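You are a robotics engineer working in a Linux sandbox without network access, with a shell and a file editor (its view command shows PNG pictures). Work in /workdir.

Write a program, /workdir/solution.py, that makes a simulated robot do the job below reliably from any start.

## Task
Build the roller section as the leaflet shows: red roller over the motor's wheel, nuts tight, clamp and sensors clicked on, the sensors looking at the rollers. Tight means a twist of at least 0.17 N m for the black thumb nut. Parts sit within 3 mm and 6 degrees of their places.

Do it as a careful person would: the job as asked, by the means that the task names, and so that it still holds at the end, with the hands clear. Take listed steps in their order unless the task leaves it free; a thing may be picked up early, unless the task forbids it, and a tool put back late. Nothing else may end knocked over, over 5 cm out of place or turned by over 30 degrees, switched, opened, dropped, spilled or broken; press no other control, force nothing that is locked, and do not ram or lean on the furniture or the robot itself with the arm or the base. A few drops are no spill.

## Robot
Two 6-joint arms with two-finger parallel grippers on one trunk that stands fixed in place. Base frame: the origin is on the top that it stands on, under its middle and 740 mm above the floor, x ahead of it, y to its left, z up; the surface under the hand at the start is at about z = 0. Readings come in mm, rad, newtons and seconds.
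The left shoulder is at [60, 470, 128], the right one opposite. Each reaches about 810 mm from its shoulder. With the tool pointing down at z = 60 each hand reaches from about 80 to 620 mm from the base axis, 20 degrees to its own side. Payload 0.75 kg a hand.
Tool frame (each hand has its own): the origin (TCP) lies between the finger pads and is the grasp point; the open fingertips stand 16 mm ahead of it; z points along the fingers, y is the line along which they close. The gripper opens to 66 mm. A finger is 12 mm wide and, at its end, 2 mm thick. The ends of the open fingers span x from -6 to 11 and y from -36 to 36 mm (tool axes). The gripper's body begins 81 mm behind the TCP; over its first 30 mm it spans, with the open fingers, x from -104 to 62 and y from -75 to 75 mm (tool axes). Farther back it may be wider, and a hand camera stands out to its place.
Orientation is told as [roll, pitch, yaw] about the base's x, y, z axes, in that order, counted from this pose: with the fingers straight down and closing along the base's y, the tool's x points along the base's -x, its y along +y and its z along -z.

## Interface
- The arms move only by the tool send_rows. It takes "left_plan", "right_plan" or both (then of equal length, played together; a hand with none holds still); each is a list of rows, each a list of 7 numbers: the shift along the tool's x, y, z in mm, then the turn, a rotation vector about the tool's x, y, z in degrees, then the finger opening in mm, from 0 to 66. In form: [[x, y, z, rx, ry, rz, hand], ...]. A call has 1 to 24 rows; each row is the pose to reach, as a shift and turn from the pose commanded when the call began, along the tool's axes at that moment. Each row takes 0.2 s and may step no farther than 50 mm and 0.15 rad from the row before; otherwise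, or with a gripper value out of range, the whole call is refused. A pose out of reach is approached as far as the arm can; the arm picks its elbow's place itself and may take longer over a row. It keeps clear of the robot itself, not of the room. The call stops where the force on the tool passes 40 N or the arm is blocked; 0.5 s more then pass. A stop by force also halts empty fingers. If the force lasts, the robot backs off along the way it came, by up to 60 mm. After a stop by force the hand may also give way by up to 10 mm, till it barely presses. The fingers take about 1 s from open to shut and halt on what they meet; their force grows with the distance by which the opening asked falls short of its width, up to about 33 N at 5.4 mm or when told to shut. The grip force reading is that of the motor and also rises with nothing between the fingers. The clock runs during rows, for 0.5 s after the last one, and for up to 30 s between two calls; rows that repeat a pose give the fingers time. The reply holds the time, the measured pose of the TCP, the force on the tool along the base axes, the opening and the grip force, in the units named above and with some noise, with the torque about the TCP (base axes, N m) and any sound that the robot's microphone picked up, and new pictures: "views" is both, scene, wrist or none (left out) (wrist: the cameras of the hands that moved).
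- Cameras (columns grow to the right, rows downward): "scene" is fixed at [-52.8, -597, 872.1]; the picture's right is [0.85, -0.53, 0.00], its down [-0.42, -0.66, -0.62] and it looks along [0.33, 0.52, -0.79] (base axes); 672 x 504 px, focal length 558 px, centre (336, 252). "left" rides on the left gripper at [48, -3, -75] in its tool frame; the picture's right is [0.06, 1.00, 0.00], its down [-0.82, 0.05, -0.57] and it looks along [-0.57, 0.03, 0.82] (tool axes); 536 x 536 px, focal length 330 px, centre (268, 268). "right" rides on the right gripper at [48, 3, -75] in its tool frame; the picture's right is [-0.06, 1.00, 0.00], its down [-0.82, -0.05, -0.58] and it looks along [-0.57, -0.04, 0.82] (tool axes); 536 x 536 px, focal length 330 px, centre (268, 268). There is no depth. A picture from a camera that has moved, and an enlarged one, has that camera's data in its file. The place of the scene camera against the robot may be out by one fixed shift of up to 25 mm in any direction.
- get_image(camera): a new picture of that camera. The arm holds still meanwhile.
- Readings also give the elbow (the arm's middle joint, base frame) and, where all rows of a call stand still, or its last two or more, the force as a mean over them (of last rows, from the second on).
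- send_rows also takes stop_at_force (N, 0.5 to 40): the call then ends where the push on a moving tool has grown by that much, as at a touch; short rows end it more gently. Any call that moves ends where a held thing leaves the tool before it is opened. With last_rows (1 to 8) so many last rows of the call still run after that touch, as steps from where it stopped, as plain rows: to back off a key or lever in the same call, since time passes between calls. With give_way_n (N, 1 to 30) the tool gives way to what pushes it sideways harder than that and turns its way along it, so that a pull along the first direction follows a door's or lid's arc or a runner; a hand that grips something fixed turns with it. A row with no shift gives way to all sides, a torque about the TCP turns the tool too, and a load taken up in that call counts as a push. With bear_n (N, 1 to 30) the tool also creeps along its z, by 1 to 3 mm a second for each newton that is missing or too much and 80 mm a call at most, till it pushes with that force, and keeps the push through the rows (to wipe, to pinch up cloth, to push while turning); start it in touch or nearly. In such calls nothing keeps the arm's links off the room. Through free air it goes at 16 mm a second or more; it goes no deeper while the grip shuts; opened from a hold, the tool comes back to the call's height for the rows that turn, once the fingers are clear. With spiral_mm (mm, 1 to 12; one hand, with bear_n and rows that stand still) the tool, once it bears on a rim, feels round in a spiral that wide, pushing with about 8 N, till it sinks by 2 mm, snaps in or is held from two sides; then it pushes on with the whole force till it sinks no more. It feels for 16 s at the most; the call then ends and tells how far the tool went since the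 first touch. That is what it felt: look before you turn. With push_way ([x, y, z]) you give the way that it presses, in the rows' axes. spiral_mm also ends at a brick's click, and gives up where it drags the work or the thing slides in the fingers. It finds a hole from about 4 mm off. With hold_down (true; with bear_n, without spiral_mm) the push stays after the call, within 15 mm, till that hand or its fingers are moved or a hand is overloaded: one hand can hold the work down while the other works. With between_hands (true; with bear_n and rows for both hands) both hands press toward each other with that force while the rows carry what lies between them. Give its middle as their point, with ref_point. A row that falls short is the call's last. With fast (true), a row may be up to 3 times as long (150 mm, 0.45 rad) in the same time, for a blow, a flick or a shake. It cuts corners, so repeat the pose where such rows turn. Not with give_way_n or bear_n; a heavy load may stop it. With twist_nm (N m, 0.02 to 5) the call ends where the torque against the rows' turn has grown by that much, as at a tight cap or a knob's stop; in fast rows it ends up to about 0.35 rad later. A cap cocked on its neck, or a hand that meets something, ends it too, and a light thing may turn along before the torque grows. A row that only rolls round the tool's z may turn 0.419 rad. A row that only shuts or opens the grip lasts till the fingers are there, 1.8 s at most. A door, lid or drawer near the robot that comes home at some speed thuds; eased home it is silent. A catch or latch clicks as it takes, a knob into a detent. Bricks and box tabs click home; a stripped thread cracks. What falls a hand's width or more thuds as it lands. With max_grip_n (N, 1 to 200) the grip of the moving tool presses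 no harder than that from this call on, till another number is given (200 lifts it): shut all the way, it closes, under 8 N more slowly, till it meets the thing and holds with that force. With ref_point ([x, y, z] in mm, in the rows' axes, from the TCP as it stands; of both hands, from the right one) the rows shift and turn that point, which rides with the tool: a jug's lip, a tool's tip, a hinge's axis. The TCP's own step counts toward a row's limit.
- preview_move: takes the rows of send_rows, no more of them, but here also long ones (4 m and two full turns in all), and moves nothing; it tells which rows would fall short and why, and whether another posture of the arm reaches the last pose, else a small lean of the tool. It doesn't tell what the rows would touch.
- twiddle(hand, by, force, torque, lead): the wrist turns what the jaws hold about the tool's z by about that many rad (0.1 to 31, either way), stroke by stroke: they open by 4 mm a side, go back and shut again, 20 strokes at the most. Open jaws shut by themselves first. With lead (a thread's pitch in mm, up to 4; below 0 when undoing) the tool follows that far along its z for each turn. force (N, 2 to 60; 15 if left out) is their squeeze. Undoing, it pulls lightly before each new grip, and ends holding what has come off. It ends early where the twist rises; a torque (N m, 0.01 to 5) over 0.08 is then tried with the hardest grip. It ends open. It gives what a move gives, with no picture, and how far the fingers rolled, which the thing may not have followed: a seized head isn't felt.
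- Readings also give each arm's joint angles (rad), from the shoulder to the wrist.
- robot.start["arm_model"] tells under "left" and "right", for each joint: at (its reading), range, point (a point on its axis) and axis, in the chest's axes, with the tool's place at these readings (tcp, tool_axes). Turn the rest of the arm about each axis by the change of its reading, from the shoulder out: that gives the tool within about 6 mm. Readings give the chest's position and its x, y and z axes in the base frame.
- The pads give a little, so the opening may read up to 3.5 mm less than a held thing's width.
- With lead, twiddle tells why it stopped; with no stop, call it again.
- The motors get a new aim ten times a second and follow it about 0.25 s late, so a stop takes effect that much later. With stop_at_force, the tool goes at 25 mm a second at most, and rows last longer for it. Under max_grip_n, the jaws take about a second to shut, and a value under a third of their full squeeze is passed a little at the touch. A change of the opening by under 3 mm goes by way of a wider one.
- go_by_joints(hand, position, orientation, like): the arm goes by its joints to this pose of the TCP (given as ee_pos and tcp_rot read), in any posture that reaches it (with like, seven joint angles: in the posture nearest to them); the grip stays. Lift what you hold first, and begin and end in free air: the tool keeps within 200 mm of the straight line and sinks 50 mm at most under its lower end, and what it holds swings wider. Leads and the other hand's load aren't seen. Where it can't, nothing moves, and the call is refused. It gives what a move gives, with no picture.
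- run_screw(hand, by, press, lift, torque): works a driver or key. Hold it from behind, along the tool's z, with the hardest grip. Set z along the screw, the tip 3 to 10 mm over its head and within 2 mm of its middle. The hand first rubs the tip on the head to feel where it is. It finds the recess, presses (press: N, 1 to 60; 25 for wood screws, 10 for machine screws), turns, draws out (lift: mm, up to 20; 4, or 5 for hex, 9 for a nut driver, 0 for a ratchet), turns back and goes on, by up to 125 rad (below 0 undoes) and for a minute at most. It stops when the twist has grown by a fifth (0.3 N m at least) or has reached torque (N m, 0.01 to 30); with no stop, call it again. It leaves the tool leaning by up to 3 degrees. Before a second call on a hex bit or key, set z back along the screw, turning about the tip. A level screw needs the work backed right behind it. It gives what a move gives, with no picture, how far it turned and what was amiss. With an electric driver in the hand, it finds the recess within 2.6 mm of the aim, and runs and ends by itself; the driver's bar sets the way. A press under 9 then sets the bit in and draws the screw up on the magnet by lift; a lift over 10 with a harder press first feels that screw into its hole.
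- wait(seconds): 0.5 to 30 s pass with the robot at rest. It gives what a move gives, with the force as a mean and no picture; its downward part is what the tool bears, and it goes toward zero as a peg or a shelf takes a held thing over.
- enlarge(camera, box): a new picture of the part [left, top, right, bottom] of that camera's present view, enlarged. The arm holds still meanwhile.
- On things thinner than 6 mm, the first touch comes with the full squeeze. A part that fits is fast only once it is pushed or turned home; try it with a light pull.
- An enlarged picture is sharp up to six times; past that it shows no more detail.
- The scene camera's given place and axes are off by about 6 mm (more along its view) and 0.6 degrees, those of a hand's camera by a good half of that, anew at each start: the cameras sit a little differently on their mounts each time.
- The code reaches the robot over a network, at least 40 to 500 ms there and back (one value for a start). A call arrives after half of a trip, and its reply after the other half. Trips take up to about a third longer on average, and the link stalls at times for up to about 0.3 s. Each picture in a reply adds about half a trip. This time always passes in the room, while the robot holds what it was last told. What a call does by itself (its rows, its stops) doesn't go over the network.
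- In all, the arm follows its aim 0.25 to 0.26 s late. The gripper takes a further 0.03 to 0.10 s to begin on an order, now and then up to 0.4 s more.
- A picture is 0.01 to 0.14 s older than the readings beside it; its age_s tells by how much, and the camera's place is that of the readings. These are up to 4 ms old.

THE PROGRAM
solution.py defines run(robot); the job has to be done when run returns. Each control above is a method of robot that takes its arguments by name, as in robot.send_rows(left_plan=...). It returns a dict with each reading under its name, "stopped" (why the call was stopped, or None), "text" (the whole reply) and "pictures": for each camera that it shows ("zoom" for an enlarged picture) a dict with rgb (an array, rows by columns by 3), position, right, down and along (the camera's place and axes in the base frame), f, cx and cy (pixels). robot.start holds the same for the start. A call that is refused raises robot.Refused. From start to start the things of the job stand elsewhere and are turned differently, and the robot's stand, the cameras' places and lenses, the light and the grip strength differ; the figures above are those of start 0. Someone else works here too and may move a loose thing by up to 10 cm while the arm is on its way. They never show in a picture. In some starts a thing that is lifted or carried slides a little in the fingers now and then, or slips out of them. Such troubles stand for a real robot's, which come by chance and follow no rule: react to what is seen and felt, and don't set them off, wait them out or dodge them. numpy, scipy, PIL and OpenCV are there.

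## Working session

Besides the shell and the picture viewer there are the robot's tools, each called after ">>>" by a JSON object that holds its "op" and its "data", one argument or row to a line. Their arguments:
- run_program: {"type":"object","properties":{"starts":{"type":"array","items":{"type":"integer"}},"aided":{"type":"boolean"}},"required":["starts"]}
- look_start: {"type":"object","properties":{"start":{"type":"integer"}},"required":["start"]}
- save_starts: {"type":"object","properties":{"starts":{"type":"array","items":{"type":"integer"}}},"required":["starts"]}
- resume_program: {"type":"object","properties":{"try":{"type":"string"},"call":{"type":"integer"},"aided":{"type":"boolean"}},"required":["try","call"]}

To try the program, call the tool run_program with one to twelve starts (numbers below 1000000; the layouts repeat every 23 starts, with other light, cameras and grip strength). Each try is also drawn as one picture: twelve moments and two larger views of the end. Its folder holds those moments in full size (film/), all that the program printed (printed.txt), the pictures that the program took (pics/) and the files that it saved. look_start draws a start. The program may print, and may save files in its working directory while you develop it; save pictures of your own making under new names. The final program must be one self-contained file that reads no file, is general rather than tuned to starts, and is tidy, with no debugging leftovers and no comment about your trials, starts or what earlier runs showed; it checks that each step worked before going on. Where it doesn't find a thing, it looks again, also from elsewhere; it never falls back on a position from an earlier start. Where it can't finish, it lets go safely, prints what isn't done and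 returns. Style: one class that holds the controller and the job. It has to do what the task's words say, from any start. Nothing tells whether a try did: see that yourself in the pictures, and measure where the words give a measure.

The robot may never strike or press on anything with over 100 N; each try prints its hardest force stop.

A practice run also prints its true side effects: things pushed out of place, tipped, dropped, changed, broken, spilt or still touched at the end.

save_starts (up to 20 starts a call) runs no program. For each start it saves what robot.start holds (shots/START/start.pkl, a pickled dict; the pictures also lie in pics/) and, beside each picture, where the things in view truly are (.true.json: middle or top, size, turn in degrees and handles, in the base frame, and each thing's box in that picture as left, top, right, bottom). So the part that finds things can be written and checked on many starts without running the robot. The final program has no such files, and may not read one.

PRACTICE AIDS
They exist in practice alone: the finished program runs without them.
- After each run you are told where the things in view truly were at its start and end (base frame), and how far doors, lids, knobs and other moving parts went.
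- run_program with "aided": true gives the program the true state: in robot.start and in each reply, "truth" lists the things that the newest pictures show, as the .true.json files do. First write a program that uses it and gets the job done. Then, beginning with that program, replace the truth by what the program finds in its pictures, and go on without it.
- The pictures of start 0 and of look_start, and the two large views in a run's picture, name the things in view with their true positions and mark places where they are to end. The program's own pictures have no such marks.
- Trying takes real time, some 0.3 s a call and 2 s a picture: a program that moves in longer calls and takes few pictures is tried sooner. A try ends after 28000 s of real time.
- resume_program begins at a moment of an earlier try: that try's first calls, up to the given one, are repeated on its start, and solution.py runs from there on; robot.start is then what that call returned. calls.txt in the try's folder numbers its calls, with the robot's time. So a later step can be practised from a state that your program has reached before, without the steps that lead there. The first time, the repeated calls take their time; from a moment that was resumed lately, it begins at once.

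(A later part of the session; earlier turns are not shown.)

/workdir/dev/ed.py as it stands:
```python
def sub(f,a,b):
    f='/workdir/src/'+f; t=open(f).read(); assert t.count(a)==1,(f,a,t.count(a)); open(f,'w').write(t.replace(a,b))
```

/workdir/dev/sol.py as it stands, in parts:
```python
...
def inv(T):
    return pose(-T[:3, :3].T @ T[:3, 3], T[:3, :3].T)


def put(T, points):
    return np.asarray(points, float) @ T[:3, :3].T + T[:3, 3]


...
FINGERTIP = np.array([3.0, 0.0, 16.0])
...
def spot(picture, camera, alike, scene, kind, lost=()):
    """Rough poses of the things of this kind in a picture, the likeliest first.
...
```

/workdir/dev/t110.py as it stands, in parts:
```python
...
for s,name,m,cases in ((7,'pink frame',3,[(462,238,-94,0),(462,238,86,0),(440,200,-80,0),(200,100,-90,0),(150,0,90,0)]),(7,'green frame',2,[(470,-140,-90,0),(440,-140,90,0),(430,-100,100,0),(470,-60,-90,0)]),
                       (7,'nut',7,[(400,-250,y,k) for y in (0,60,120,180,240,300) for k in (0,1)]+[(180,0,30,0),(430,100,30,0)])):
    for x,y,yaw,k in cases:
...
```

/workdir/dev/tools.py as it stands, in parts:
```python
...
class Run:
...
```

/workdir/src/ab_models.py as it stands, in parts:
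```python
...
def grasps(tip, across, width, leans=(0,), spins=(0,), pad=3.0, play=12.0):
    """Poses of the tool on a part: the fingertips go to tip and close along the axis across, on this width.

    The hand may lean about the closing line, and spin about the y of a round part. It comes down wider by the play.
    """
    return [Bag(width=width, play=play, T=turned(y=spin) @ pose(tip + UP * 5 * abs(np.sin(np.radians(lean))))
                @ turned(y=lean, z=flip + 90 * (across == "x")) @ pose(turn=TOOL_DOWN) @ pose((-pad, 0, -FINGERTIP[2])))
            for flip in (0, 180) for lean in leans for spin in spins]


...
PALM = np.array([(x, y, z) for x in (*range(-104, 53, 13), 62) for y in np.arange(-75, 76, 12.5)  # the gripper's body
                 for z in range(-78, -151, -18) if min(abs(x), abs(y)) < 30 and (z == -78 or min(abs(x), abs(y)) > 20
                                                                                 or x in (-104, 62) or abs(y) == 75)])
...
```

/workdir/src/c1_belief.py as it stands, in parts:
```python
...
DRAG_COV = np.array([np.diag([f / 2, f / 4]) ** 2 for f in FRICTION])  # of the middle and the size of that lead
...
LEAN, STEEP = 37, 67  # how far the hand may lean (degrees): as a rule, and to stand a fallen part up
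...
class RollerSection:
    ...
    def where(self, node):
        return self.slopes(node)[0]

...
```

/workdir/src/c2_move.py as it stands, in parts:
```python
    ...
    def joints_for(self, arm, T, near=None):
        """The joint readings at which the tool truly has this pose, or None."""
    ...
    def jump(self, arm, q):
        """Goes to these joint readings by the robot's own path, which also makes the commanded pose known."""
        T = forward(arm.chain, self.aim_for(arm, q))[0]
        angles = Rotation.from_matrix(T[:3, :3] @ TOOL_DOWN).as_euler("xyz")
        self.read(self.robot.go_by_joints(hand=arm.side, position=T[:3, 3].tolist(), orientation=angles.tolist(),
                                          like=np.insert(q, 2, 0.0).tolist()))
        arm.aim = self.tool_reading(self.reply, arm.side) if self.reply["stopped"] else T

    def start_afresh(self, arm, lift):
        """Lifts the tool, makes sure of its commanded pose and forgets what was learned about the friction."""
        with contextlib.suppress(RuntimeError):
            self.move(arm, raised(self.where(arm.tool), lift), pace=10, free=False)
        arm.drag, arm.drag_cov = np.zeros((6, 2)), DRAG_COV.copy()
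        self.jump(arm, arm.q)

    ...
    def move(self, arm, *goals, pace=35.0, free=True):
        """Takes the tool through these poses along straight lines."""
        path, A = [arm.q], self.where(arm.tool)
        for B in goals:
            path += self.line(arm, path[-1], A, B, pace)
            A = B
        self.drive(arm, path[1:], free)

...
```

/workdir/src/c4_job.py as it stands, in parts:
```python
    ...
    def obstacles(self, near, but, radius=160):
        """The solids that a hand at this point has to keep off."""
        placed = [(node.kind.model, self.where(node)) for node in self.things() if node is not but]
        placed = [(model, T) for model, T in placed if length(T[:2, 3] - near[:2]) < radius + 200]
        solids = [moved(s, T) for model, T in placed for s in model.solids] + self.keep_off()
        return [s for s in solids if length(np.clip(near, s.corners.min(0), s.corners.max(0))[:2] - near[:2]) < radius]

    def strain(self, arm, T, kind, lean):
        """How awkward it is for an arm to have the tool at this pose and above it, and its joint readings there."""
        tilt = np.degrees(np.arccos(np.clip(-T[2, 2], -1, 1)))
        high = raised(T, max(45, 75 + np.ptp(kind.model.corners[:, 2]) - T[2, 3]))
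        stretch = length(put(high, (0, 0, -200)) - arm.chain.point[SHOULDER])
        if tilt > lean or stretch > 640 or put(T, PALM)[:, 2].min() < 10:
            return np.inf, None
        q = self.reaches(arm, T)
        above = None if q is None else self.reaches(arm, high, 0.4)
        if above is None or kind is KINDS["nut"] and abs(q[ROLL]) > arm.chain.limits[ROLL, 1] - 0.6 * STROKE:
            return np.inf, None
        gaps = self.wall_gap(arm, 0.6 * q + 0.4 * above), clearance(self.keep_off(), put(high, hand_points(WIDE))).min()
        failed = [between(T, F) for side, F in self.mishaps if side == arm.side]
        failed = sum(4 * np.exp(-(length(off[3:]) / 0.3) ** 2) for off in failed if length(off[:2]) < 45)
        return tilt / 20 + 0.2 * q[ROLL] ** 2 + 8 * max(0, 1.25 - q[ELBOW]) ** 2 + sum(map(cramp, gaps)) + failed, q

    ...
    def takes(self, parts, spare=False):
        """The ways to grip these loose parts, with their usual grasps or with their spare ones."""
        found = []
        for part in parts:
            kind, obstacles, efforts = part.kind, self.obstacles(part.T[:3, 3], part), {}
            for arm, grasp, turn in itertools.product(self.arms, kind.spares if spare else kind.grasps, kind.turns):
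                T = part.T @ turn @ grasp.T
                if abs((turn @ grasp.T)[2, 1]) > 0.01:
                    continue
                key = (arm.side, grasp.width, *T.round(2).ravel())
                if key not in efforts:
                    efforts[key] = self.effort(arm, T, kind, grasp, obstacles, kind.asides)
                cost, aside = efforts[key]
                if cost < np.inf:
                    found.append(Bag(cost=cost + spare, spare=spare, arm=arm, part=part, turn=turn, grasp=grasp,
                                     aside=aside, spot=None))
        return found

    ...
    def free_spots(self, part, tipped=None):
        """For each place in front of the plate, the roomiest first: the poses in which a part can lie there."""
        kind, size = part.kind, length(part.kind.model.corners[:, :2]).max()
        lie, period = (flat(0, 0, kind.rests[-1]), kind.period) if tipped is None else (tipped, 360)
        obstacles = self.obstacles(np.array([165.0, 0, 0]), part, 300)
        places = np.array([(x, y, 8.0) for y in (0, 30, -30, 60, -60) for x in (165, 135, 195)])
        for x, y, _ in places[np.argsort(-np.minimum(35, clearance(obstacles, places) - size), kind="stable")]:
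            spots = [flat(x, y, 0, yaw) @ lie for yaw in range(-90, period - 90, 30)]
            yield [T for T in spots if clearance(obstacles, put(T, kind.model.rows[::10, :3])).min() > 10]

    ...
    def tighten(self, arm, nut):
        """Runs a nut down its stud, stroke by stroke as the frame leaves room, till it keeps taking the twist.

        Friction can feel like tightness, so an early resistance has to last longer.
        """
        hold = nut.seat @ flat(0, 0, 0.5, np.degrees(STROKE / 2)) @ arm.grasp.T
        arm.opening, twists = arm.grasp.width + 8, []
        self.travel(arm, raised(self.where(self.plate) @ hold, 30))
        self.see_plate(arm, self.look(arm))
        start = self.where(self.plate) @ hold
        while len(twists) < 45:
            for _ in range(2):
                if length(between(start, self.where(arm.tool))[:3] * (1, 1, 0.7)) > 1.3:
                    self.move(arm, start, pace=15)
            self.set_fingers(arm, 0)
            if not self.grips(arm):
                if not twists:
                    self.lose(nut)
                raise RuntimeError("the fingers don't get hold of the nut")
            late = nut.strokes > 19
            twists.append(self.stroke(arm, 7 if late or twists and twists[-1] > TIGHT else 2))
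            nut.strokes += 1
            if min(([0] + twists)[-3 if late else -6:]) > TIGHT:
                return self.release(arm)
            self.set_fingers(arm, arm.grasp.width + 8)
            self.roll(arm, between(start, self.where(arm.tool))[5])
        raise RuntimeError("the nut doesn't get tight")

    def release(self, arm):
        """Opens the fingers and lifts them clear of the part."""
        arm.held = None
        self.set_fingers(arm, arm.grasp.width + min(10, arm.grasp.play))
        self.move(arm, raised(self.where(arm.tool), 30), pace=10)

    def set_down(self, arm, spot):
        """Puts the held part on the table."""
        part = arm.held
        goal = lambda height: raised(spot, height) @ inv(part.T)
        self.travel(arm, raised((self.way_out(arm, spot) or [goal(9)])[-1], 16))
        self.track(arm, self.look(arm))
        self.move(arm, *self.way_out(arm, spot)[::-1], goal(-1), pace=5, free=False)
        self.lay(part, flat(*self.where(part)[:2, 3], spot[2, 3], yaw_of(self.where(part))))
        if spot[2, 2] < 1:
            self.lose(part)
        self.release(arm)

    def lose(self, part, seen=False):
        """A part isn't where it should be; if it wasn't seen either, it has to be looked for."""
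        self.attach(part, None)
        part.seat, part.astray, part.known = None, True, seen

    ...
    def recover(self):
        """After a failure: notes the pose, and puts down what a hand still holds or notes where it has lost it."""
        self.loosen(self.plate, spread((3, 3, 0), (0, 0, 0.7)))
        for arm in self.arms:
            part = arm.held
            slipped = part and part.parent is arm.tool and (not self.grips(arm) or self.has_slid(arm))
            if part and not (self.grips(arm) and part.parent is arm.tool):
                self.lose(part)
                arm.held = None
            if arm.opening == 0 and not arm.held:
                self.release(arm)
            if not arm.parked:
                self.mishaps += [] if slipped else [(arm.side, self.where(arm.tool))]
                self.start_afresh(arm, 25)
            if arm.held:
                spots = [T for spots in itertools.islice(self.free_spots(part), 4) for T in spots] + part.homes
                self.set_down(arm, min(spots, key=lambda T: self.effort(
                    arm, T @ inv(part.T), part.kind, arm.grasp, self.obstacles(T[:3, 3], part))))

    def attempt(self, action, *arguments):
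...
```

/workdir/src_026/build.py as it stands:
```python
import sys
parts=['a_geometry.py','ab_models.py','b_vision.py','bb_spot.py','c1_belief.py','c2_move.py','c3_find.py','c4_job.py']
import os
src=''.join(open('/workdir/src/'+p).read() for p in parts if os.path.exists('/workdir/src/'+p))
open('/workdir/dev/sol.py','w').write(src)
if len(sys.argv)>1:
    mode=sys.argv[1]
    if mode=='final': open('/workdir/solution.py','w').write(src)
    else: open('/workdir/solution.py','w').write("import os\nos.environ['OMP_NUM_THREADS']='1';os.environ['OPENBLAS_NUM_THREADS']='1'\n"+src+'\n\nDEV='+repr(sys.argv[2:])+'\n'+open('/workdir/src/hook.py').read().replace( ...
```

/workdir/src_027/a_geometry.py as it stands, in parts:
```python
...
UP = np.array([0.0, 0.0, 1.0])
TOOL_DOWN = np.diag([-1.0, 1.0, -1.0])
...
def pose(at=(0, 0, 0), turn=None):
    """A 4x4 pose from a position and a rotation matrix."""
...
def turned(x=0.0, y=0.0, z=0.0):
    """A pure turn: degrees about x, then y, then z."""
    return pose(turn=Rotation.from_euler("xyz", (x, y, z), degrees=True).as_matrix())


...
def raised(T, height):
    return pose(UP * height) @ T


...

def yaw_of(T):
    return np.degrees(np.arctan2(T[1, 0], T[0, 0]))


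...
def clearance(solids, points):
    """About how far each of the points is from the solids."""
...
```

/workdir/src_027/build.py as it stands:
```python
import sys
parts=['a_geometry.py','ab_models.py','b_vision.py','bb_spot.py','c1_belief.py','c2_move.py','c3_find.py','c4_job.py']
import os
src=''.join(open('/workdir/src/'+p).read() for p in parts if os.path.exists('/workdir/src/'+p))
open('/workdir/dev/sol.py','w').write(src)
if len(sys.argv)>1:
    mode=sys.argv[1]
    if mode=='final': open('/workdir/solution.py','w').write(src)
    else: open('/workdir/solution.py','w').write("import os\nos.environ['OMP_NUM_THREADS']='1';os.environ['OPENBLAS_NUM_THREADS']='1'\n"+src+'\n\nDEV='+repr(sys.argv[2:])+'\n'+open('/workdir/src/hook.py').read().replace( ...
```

```bash
cd /workdir/dev; for s in 1 5 6 0; do echo "=== $s"; sed -n '/==== tipped/,/^left errors/p' ../runs/031_start$s/dev.txt | grep -v "^   pic" | cut -c1-200 | grep -v "search\|release\|fetch\|!!! \|====\|recover\|left errors\|servo [01] " | head -17; done; sed -n '/    def start_afresh/,/^$/p;/    def jump/,/^$/p;/    def line/,/^$/p' ../src/c2_move.py
```

```text
=== 1
   found pink frame [463.8 220.9  17.3] up [ 0.    0.97 -0.24]
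#80 t=200 cpu=24 pick left pink frame cost 14.10 [456.39 224.15 36.58 | -10.84 -10.53 87.94] w 5.5 at [463.81 220.93  17.31] aside 0 RELAY RIGHTING
   #90 servo 3 calls from [-1.07 1.02 -2.26 | 0.07 0.25 -0.21] to [0.40 0.24 -0.45 | -0.53 -0.23 -0.24]
   #91 fingers 0 -> 5.4 32.7
#92 t=232 cpu=25 set_down left 
   #98 fingers 15.5 -> 15.2 0.1
   found pink frame [134.9   0.1  12. ] up [ 0.    0.99 -0.15]
#102 t=258 cpu=31 pick left pink frame cost 8.04 [198.85 -0.22 17.89 | 66.32 -0.15 167.08] w 31 at [134.9    0.06  12.67] aside 0 RELAY RIGHTING
   #114 fingers 0 -> 30.3 32.5
#115 t=288 cpu=32 set_down left 
   #120 fingers 33.8 -> 34.1 0.2
   #122 send_rows: None left hand out of reach, approached as far as the arm can: row 12 (row 12: the arm would meet the robot's body; short by 2.0 mm and 0.07 rad)
#122 t=307 cpu=32 start_afresh left 25
   #125 send_rows: None left hand out of reach, approached as far as the arm can: row 1 (row 1: the arm would meet the robot's body; short by 2.0 mm and 0.07 rad)
#125 t=311 cpu=32 start_afresh left 25
   #128 send_rows: None left hand out of reach, approached as far as the arm can: row 1 (row 1: the arm would meet the robot's body; short by 1.0 mm and 0.052 rad)
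FAILED pink_frame:-52 the left arm didn't get there: out of reach
=== 5
   found green frame [150.7 -32.9  13.4] up [ 0.    0.99 -0.16]
#81 t=210 cpu=20 pick left green frame cost 9.49 [214.53 -28.79 17.89 | -65.14 -2.10 -164.10] w 31 at [150.72 -32.9   12.67] aside 0 RELAY RIGHTING
   #92 fingers 0 -> 30.1 30.3
#93 t=246 cpu=21 set_down left 
   #98 fingers 33.8 -> 34.2 0.1
   #100 send_rows: None left hand out of reach, approached as far as the arm can: row 11 (row 11: the arm would meet the robot's body; short by 2.0 mm and 0.052 rad)
#100 t=266 cpu=21 start_afresh left 25
   #101 send_rows: None left hand out of reach, approached as far as the arm can: row 1 (row 1: the arm would meet the robot's body; short by 18.0 mm and 0.035 rad)
   #103 send_rows: None left hand out of reach, approached as far as the arm can: row 1 (row 1: the arm would meet the robot's body; short by 1.0 mm and 0.07 rad)
#103 t=269 cpu=22 start_afresh left 25
   #104 send_rows: None left hand out of reach, approached as far as the arm can: row 1 (row 1: the arm would meet the robot's body; short by 9.0 mm and 0.017 rad)
   #106 send_rows: None left hand out of reach, approached as far as the arm can: row 1 (row 1: the arm would meet the robot's body; short by 2.0 mm and 0.087 rad)
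FAILED green_frame:52:front the left arm didn't get there: out of reach
#106 t=272 cpu=22 start_afresh left 25
   #107 send_rows: None left hand out of reach, approached as far as the arm can: row 1 (row 1: the arm would meet the robot's body; short by 11.0 mm and 0.017 rad)
#108 t=274 cpu=22 withdraw
=== 6
   found pink frame [432.6 151.7  24.1] up [-0.  1. -0.]
#111 t=288 cpu=37 pick left pink frame cost 14.99 [429.58 154.47 44.64 | -0.12 -0.21 94.40] w 5.5 at [432.63 151.71  24.15] aside 0 RELAY RIGHTING
   #119 fingers 0 -> 5.4 26.1
#120 t=314 cpu=38 set_down left 
   #126 fingers 15.5 -> 15.5 0.1
   found pink frame [135.2 -31.   14. ] up [ 0.    0.99 -0.16]
#131 t=345 cpu=47 pick right pink frame cost 9.45 [201.50 -30.95 15.16 | -0.00 33.30 0.01] w 31 at [135.16 -30.96  12.67] aside 0 RELAY RIGHTING
   #151 send_rows: stopped in row 3 (right hand): the force on the tool passed its limit at 41 N (the readings are from after the stop); the commanded pose is now the measured one stopped in row 3 (ri
#151 t=385 cpu=47 start_afresh right 25
#153 t=388 cpu=55 pick left pink frame cost 10.28 [200.99 -30.08 15.90 | 0.01 33.11 0.06] w 31 at [134.67 -30.14  13.18] aside 0 RELAY RIGHTING
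   #180 send_rows: stopped in row 3 (left hand): the force on the tool passed its limit at 42 N (the readings are from after the stop); the commanded pose is now the measured one stopped in row 3 (lef
#180 t=442 cpu=55 start_afresh left 25
#182 t=445 cpu=66 pick right pink frame cost 13.29 [201.74 -31.09 15.27 | 0.03 33.10 0.01] w 31 at [135.42 -31.09  12.55] aside 0 RELAY RIGHTING
   #206 send_rows: stopped in row 4 (right hand): the force on the tool passed its limit at 40 N (the readings are from after the stop); the commanded pose is now the measured one stopped in row 4 (ri
FAILED pink_frame:-40:430:150:60:0 the right arm didn't get there: stopped in row 4 (right hand): the force on the tool passed its limit at 40 N (the readings are from after the stop); the commanded p
#206 t=497 cpu=66 start_afresh right 25
#208 t=500 cpu=66 withdraw
=== 0
   found green frame [163.8 -28.6  14.4] up [ 0.01  0.99 -0.16]
#83 t=205 cpu=20 pick right green frame cost 11.01 [230.13 -30.51 15.16 | 0.48 33.30 -1.60] w 31 at [163.82 -28.59  12.67] aside 0 RELAY RIGHTING
   #91 send_rows: stopped in row 3 (right hand): the force on the tool passed its limit at 42 N (the readings are from after the stop); the commanded pose is now the measured one stopped in row 3 (rig
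#91 t=224 cpu=21 start_afresh right 25
#93 t=227 cpu=26 pick right green frame cost 12.47 [168.81 -25.30 32.68 | 6.50 6.27 88.39] w 5.5 at [163.1  -28.14  12.77] aside 0 RELAY RIGHTING
   #102 fingers 0 -> 5.0 33.1
#103 t=250 cpu=26 set_down right 
   #107 fingers 15.5 -> 15.3 0.0
   found green frame [166.5  -1.3  14.3] up [ 0.    0.99 -0.16]
#111 t=267 cpu=35 pick left green frame cost 11.09 [232.82 -1.28 15.16 | 0.00 33.30 -0.02] w 31 at [166.48  -1.26  12.67] aside 0 RELAY RIGHTING
   #126 servo 5 calls from [0.90 -0.25 -0.10 | -0.06 -0.13 0.22] to [0.71 0.27 -0.18 | -0.18 0.33 -0.04]
   #127 fingers 0 -> 30.3 33.1
#128 t=305 cpu=35 set_down left 
   #133 fingers 33.8 -> 34.1 0.0
   found green frame [131.   59.4   2. ] up [0.03 0.   1.  ]
#137 t=328 cpu=37 pick left green frame cost 0.43 [128.78 55.52 57.90 | 1.48 0.95 -120.52] w 8 at [130.96  59.36   1.99] aside 0  False
   #146 servo 2 calls from [-1.06 0.01 -2.23 | 0.14 0.25 -0.05] to [-0.06 -0.22 -0.29 | -0.06 -0.03 -0.04]
    def jump(self, arm, q):
        """Goes to these joint readings by the robot's own path, which also makes the commanded pose known."""
        T = forward(arm.chain, self.aim_for(arm, q))[0]
        angles = Rotation.from_matrix(T[:3, :3] @ TOOL_DOWN).as_euler("xyz")
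        self.read(self.robot.go_by_joints(hand=arm.side, position=T[:3, 3].tolist(), orientation=angles.tolist(),
                                          like=np.insert(q, 2, 0.0).tolist()))
        arm.aim = self.tool_reading(self.reply, arm.side) if self.reply["stopped"] else T

    def start_afresh(self, arm, lift):
        """Lifts the tool, makes sure of its commanded pose and forgets what was learned about the friction."""
        with contextlib.suppress(RuntimeError):
            self.move(arm, raised(self.where(arm.tool), lift), pace=10, free=False)
        arm.drag, arm.drag_cov = np.zeros((6, 2)), DRAG_COV.copy()
        self.jump(arm, arm.q)

    def line(self, arm, q, A, B, pace):
        """Joint readings along the straight line from pose A, at q, to pose B, as near as reach and wall allow."""
        inward = unit((arm.chain.point[0] - B[:3, 3]) * (1, 1, 0))
        ends = (self.joints_for(arm, pose(inward * short) @ B) for short in range(0, 80, 8))
        end = next((end for end in ends if end is not None and end[ELBOW] > 0.35), None)
        if end is None:
            raise RuntimeError(f"the {arm.side} arm can't reach there")
        turn = max(np.abs(end - q).max(), length(between(A, B)[3:]))
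        n = int(1.3 * max(length(B[:3, 3] - A[:3, 3]) / pace, turn / 0.13)) + 2
        path, first, last = [], *(forward(arm.chain, at)[0] for at in (q, end))
        for t in np.arange(1, n + 1) / n:
            t -= 0.05 * np.sin(2 * np.pi * t)
            near = q + t * (end - q)
            T = pose(first[:3, 3] + t * (last[:3, 3] - first[:3, 3]), forward(arm.chain, near)[0][:3, :3])
            outward = unit((T[:3, 3] - arm.foot) * (1, 1, 0))
            tries = (backward(arm.chain, pose(outward * wide) @ T, near) for wide in range(0, 150, 3))
            path.append(next((at for at in tries if at is not None and self.wall_gap(arm, at) > 0), near))
        return path
```

```bash
cd /workdir/dev; sed -n '/#137 t=328/,/^left errors/p' ../runs/031_start0/dev.txt | grep "green frame sup\|pick\|held in\|fingers 0" | cut -c1-135 | head -24; sed -n '/    def park/,/^$/p;/    def view/,/^$/p' ../src/c2_move.py; cat > t120.py <<'E'
from tools import *
r=Run('031_start0')
print([ (m['n'][:1] if isinstance(m['n'],list) else m['n']) for m in r.meas[:3]])
for m in r.meas:
    n=m['n'][0] if isinstance(m['n'],list) else m['n']
    if n>=137 and 'frame' in m['name'] and m['support']>0.4:
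        F=inv(m['mount']@m['T'])
        print(n,m['width'],round(m['support'],2),'tip in frame',put(F,FINGERTIP).round(1),'z',F[:3,2].round(2))
E
timeout 60 python t120.py | head -20
```

```text
#137 t=328 cpu=37 pick left green frame cost 0.43 [128.78 55.52 57.90 | 1.48 0.95 -120.52] w 8 at [130.96  59.36   1.99] aside 0  False
   pic [140] l green frame sup 0.87 n 157 move [-6.14 -0.22 1.95 | 1.00 -1.27 -0.09] sd [0.63 0.06 0.88 | 0.18 0.27 0.05] 
   pic [142] l green frame sup 0.75 n 182 move [0.20 -0.08 -0.50 | -0.10 0.05 0.05] sd [0.52 0.05 0.60 | 0.13 0.19 0.04] 
   pic [144] l green frame sup 0.63 n 202 move [0.72 -0.15 -0.18 | -0.07 -0.09 0.08] sd [0.49 0.04 0.47 | 0.10 0.16 0.04] 
   picked True
   #147 fingers 0 -> 7.4 32.7
   pic [148] l green frame sup 0.62 n 167 move [0.65 -0.09 -0.27 | -0.06 -0.16 -0.05] sd [0.40 0.05 0.37 | 0.12 0.20 0.04] 
   pic [151] l green frame sup 0.59 n 172 move [2.31 -0.21 -0.66 | -0.26 -1.91 0.00] sd [0.34 0.05 0.37 | 0.12 0.20 0.04] 
   pic [151] l green frame sup 0.97 n 162 move [6.12 -0.00 -7.40 | -0.10 -0.20 0.08] sd [0.57 0.05 0.50 | 0.10 0.15 0.04] wide
   held in plate [4.55 37.94 34.82 | -0.24 0.07 0.25] F [-5.3, 9.8, -5.3] w 7.4
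   pic [155] l green frame sup 0.93 n 164 move [-0.83 0.12 0.78 | 0.08 0.24 0.01] sd [0.37 0.04 0.33 | 0.07 0.10 0.03] 
   pic [155] l green frame sup 0.87 n 156 move [-2.97 0.17 2.72 | 0.15 0.93 0.03] sd [0.47 0.05 0.45 | 0.10 0.20 0.04] wide
#158 t=369 cpu=38 pick left green frame cost 0.16 [134.69 58.06 56.00 | -0.00 -0.00 -90.06] w 8 at [134.69  61.06   0.  ] aside 0  Fals
   pic [160] l green frame sup 0.87 n 159 move [-3.27 0.11 -0.13 | 0.10 0.14 -0.01] sd [0.38 0.06 0.48 | 0.14 0.17 0.05] 
   pic [162] l green frame sup 0.78 n 182 move [-0.05 0.00 0.25 | 0.05 0.09 0.05] sd [0.35 0.05 0.40 | 0.10 0.14 0.04] 
   pic [164] l green frame sup 0.70 n 206 move [-0.06 0.17 -0.08 | 0.04 0.07 0.03] sd [0.27 0.04 0.31 | 0.08 0.12 0.03] 
   picked True
   #166 fingers 0 -> 7.6 32.4
   pic [167] l green frame sup 0.73 n 160 move [-1.01 0.31 -0.05 | 0.11 -0.01 -0.02] sd [0.24 0.04 0.25 | 0.10 0.12 0.04] 
   pic [169] l green frame sup 0.73 n 162 move [0.68 -0.23 -0.59 | -0.17 -0.50 0.06] sd [0.25 0.05 0.27 | 0.11 0.13 0.04] 
   pic [169] l green frame sup 0.97 n 159 move [5.59 -0.13 -4.69 | -0.11 -0.66 0.08] sd [0.37 0.05 0.38 | 0.10 0.14 0.04] wide
   held in plate [4.96 38.77 36.44 | -0.17 -0.50 0.17] F [-3.3, 6.6, -4.1] w 7.6
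   pic [174] l green frame sup 0.93 n 162 move [-0.55 0.09 0.61 | 0.06 0.27 0.00] sd [0.28 0.03 0.28 | 0.07 0.10 0.03] 
   pic [174] l green frame sup 0.87 n 162 move [-4.34 0.09 3.71 | 0.16 1.13 0.02] sd [0.41 0.04 0.41 | 0.10 0.19 0.04] wide
    def park(self, arm):
        if not arm.parked:
            goal = flat(290, 400 * arm.sign, 190, -20 * arm.sign) @ pose(turn=TOOL_DOWN)
            self.move(arm, *self.route(arm, goal))
            arm.parked = True

    def view(self, arm, at, distance, yaw=0.0, pitches=(10, 0, -10, -20, -30), lean=0.0):
        """Takes the camera to where it has this point in the clear part of its picture; False if it can't."""
        ray = arm.camera.T[:3, :3] @ unit(np.array([0, -0.33, 1.0]))
        for pitch in pitches:
            R = (turned(z=yaw) @ turned(lean, pitch))[:3, :3] @ TOOL_DOWN
            T = pose(at - R @ (arm.camera.T[:3, 3] + distance * ray), R)
            q, hand = self.reaches(arm, T), put(T, hand_points(WIDE))
            room = min(clearance(self.keep_off(), hand).min(), hand[:, 2].min())
            if q is not None and min(room, self.foot_gap(arm, q, WIDE), self.wall_gap(arm, q)) > 15:
                arm.opening = WIDE
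                self.travel(arm, T)
                return True
        return False

[[0], [0], [5]]
137 66.0 0.8 tip in frame [  2.4   7.1 217. ] z [-0.11  0.15 -0.98]
140 66.0 0.87 tip in frame [  6.7   2.4 106.3] z [-0.02 -0.01 -1.  ]
142 20.1 0.75 tip in frame [-0.5  0.9 77.4] z [ 0. -0. -1.]
144 20.1 0.63 tip in frame [-0.5  1.  42.2] z [ 0.  0. -1.]
148 7.4 0.62 tip in frame [-0.8  0.  40.7] z [-0.  0. -1.]
151 7.4 0.59 tip in frame [-1.7  0.  41.4] z [-0.04  0.01 -1.  ]
151 7.4 0.97 tip in frame [-6.8 -0.1 48.1] z [-0.01  0.   -1.  ]
155 7.4 0.93 tip in frame [-6.1 -0.1 47.3] z [-0.  0. -1.]
155 7.4 0.87 tip in frame [-4.5 -0.1 45.3] z [ 0.01 -0.   -1.  ]
160 66.0 0.87 tip in frame [  3.4  -0.  103.3] z [ 0. -0. -1.]
162 20.3 0.78 tip in frame [ 0.6  0.3 76. ] z [ 0.01 -0.   -1.  ]
164 20.3 0.7 tip in frame [-0.8  0.2 41. ] z [ 0. -0. -1.]
167 7.6 0.73 tip in frame [ 1.2 -0.1 41.2] z [ 0.01 -0.   -1.  ]
169 7.6 0.73 tip in frame [ 0.9 -0.  41.8] z [-0. -0. -1.]
169 7.6 0.97 tip in frame [-3.9 -0.1 46. ] z [-0. -0. -1.]
174 7.6 0.93 tip in frame [-3.5 -0.1 45.3] z [ 0. -0. -1.]
174 7.6 0.87 tip in frame [-0.4 -0.1 42.3] z [ 0.02 -0.01 -1.  ]
```

```bash
cd /workdir/dev; PYTHONPATH=/workdir/dev python - <<'E'
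from ed import sub
sub('a_geometry.py','''def yaw_of(T):''','''def lean_of(T):
    """By how many degrees a tool at this pose is off from pointing straight down."""
    return np.degrees(np.arccos(np.clip(-T[2, 2], -1, 1)))


def yaw_of(T):''')
sub('c4_job.py','tilt = np.degrees(np.arccos(np.clip(-T[2, 2], -1, 1)))','tilt = lean_of(T)')
sub('c2_move.py','''        """Lifts the tool, makes sure of its commanded pose and forgets what was learned about the friction."""
        with contextlib.suppress(RuntimeError):
            self.move(arm, raised(self.where(arm.tool), lift), pace=10, free=False)
        arm.drag, arm.drag_cov = np.zeros((6, 2)), DRAG_COV.copy()
        self.jump(arm, arm.q)
''','''        """Lifts the tool, makes sure of its commanded pose and forgets what was learned about the friction.

        An empty hand that leans far comes upright, on a path that the robot keeps clear of its body.
        """
        steep = lean_of(self.where(arm.tool)) > LEAN + 5 and not arm.held
        with contextlib.suppress(RuntimeError):
            self.move(arm, raised(self.where(arm.tool), lift + 100 * steep), pace=10, free=False)
        arm.drag, arm.drag_cov = np.zeros((6, 2)), DRAG_COV.copy()
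        self.jump(arm, self.joints_for(arm, pose((300, 120 * arm.sign, 220), TOOL_DOWN)) if steep else arm.q)
''')
sub('c4_job.py','''        if spot[2, 2] < 1:
            self.lose(part)
        self.release(arm)
''','''        self.release(arm)
        if arm.grasp.lays is not None:
            self.lose(part)
            self.start_afresh(arm, 10)
''')
sub('c4_job.py','''        found = []
        for arm, grasp in itertools.product(self.arms, holds):
            effort = lambda at: self.effort(arm, at @ grasp.T, part.kind, grasp, self.obstacles(at[:3, 3], part),
                                            lean=STEEP)[0]
            cost = effort(T)
''','''        found, obstacles = [], self.obstacles(np.array([300.0, 0, 0]), part, 700)

        def effort(at):
            if clearance(obstacles, put(at @ grasp.T, PALM)).min() < 5:
                return np.inf
            return self.effort(arm, at @ grasp.T, part.kind, grasp, self.obstacles(at[:3, 3], part), lean=STEEP)[0]

        for arm, grasp in itertools.product(self.arms, holds):
            cost = effort(T)
''')
sub('c4_job.py','''                spots = [T for spots in itertools.islice(self.free_spots(part), 4) for T in spots] + part.homes
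                self.set_down(arm, min(spots, key=lambda T: self.effort(
                    arm, T @ inv(part.T), part.kind, arm.grasp, self.obstacles(T[:3, 3], part))))
''','''                spots = [T for spots in itertools.islice(self.free_spots(part, arm.grasp.lays), 4) for T in spots]
                self.set_down(arm, min(spots + part.homes, key=lambda T: self.effort(
                    arm, T @ inv(part.T), part.kind, arm.grasp, self.obstacles(T[:3, 3], part), lean=STEEP)))
''')
sub('ab_models.py','''    return [Bag(width=width, play=play, T=turned(y=spin) @ pose(tip + UP * 5 * abs(np.sin(np.radians(lean))))
''','''    return [Bag(width=width, play=play, lays=None, T=turned(y=spin) @ pose(tip + UP * 5 * abs(np.sin(np.radians(lean))))
''')
E
cd ../src; grep -n "def joints_for" -A8 c2_move.py c1_belief.py | head -14; python build.py dev falls green_frame:52:front / pink_frame:-52 / green_frame:-52 / pink_frame:-52 / green_frame:-52 / green_frame:52:front / pink_frame:-40:430:150:60:0 / pink_frame:-40:450:230:40:0; cd ../dev; timeout 450 python t110.py 2>&1 | sed 's/ q \[[^]]*\]//g' | cut -c1-150 | grep "frame\|reach"
```

```text
c2_move.py:2:    def joints_for(self, arm, T, near=None):
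c2_move.py-3-        """The joint readings at which the tool truly has this pose, or None."""
c2_move.py-4-        chain, goal, q = arm.chain, T @ inv(arm.tool.T), near
c2_move.py-5-        if near is None:
c2_move.py-6-            q = np.array([0.0, 0.2, 1.3, 0.0, 1.6, 0.0])
c2_move.py-7-            heading = lambda P: np.arctan2(*(P[:2, 3] - chain.point[0, :2])[::-1])
c2_move.py-8-            q[0] = (heading(goal) - heading(forward(chain, q)[0])) * chain.axis[0, 2]
c2_move.py-9-            now, J, _ = forward(chain, q)
c2_move.py-10-            q[ROLL] = between(now, goal)[3:] @ J[3:, ROLL]
pink frame 462 238 -94 0 the pink frame is out of reach
pink frame 462 238 86 0 the pink frame is out of reach
pink frame 440 200 -80 0 the pink frame is out of reach
pink frame 200 100 -90 0 left cost 7.6 tilt 33 cam up RIGHT -> [135.  30.] yaw -90 tilt 66 palm 40 3.0s
pink frame 150 0 90 0 the pink frame is out of reach
green frame 470 -140 -90 0 right cost 13.9 tilt 8 cam down shift -> [135.   0.] yaw 90 tilt 8 palm 99 11.4s
green frame 440 -140 90 0 right cost 10.2 tilt 8 cam down shift -> [135.  30.] yaw 90 tilt 8 palm 99 5.4s
green frame 430 -100 100 0 right cost 11.0 tilt 8 cam down shift -> [135.  30.] yaw 90 tilt 8 palm 99 5.5s
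green frame 470 -60 -90 0 right cost 14.9 tilt 8 cam down shift -> [135.   0.] yaw 90 tilt 8 palm 99 10.2s
```

```bash
cd /workdir/dev; PYTHONPATH=/workdir/dev python - <<'E'
from ed import sub
sub('c4_job.py','''        """For each place in front of the plate, the roomiest first: the poses in which a part can lie there."""
''','''        """For each place in front of the plate, the roomiest first: the poses in which a part can lie there.

        A part that has tipped needs more room for the hand, so it may also go behind the plate's ends.
        """
''')
sub('c4_job.py','''        obstacles = self.obstacles(np.array([165.0, 0, 0]), part, 300)
        places = np.array([(x, y, 8.0) for y in (0, 30, -30, 60, -60) for x in (165, 135, 195)])
''','''        obstacles = self.obstacles(np.array([165.0, 0, 0]), part, 300 if tipped is None else 700)
        places = [(x, y, 8.0) for y in (0, 30, -30, 60, -60) for x in (165, 135, 195)]
        places = np.array(places + [(480, self.middle + y, 8.0) for y in (210, -210, 250, -250) if tipped is not None])
''')
E
cd ../src; python build.py dev falls green_frame:52:front / pink_frame:-52 / green_frame:-52 / pink_frame:-52 / green_frame:-52 / green_frame:52:front / pink_frame:-40:430:150:60:0 / pink_frame:-40:450:230:40:0; cd ../dev; sed -i "s/(7,'nut',7,\[(400,-250,y,k) for y in (0,60,120,180,240,300) for k in (0,1)\]+/(7,'nut',7,[(400,-250,y,k) for y in (0,120,300) for k in (0,1)]+/" t110.py; timeout 450 python t110.py 2>&1 | sed 's/ q \[[^]]*\]//g' | cut -c1-150 | grep "frame\|nut"
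```

```text
pink frame 462 238 -94 0 the pink frame is out of reach
pink frame 462 238 86 0 the pink frame is out of reach
pink frame 440 200 -80 0 the pink frame is out of reach
pink frame 200 100 -90 0 left cost 7.6 tilt 33 cam up RIGHT -> [135.  30.] yaw -90 tilt 66 palm 40 5.9s
pink frame 150 0 90 0 the pink frame is out of reach
green frame 470 -140 -90 0 right cost 13.9 tilt 8 cam down shift -> [135.  30.] yaw 90 tilt 8 palm 99 30.1s
green frame 440 -140 90 0 right cost 10.2 tilt 8 cam down shift -> [135.  30.] yaw 90 tilt 8 palm 99 14.7s
green frame 430 -100 100 0 right cost 10.9 tilt 8 cam down shift -> [135.  30.] yaw 90 tilt 8 palm 99 14.6s
green frame 470 -60 -90 0 right cost 14.9 tilt 8 cam down shift -> [135.  30.] yaw 90 tilt 8 palm 99 27.3s
nut 400 -250 0 0 right cost 6.4 tilt 35 cam up RIGHT -> [ 480. -210.] yaw 60 tilt 45 palm 32 3.6s
nut 400 -250 0 1 right cost 6.3 tilt 35 cam up RIGHT -> [ 480. -210.] yaw 60 tilt 45 palm 34 3.8s
nut 400 -250 120 0 right cost 7.8 tilt 0 cam down shift -> [135.  30.] yaw 150 tilt 0 palm 99 8.2s
nut 400 -250 120 1 right cost 7.6 tilt 0 cam down shift -> [135.  30.] yaw 150 tilt 0 palm 96 7.7s
nut 400 -250 300 0 right cost 7.0 tilt 0 cam down shift -> [195.   0.] yaw -60 tilt 0 palm 99 5.0s
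nut 400 -250 300 1 right cost 8.7 tilt 0 cam down shift -> [135. -60.] yaw -60 tilt 0 palm 96 4.1s
nut 180 0 30 0 right cost 7.6 tilt 0 cam down shift -> [135. -30.] yaw 30 tilt 0 palm 99 5.4s
nut 430 100 30 0 left cost 7.7 tilt 0 cam down shift -> [135. -30.] yaw 30 tilt 0 palm 99 3.5s
```

```bash
cd /workdir; ls; ls runs | tail -20; diff -rq src src_027; wc -l src/*.py src_027/*.py dev/solution_027.py
```

```text
dev
pics
runs
shots
solution.py
src
src_017
src_020
src_021
src_022
src_024
src_026
src_027
start0
029_start0
029_start1
029_start2
029_start3
029_start4
029_start5
030_start0
030_start1
030_start2
030_start3
030_start4
030_start5
031_start0
031_start1
031_start2
031_start3
031_start4
031_start5
031_start6
031_start7
Files src/a_geometry.py and src_027/a_geometry.py differ
Files src/ab_models.py and src_027/ab_models.py differ
Files src/bb_spot.py and src_027/bb_spot.py differ
Files src/c1_belief.py and src_027/c1_belief.py differ
Files src/c2_move.py and src_027/c2_move.py differ
Files src/c3_find.py and src_027/c3_find.py differ
Files src/c4_job.py and src_027/c4_job.py differ
Files src/experiments.py and src_027/experiments.py differ
Files src/hook.py and src_027/hook.py differ
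   262 src/a_geometry.py
   207 src/ab_models.py
   211 src/b_vision.py
   116 src/bb_spot.py
     9 src/build.py
   195 src/c1_belief.py
   245 src/c2_move.py
   148 src/c3_find.py
   472 src/c4_job.py
    73 src/experiments.py
   127 src/experiments_old.py
   106 src/hook.py
   101 src/hook_old.py
   257 src_027/a_geometry.py
   178 src_027/ab_models.py
   211 src_027/b_vision.py
   110 src_027/bb_spot.py
     9 src_027/build.py
   194 src_027/c1_belief.py
   241 src_027/c2_move.py
   138 src_027/c3_find.py
   431 src_027/c4_job.py
    59 src_027/experiments.py
   127 src_027/experiments_old.py
   106 src_027/hook.py
   101 src_027/hook_old.py
  1760 dev/solution_027.py
  6194 total
```

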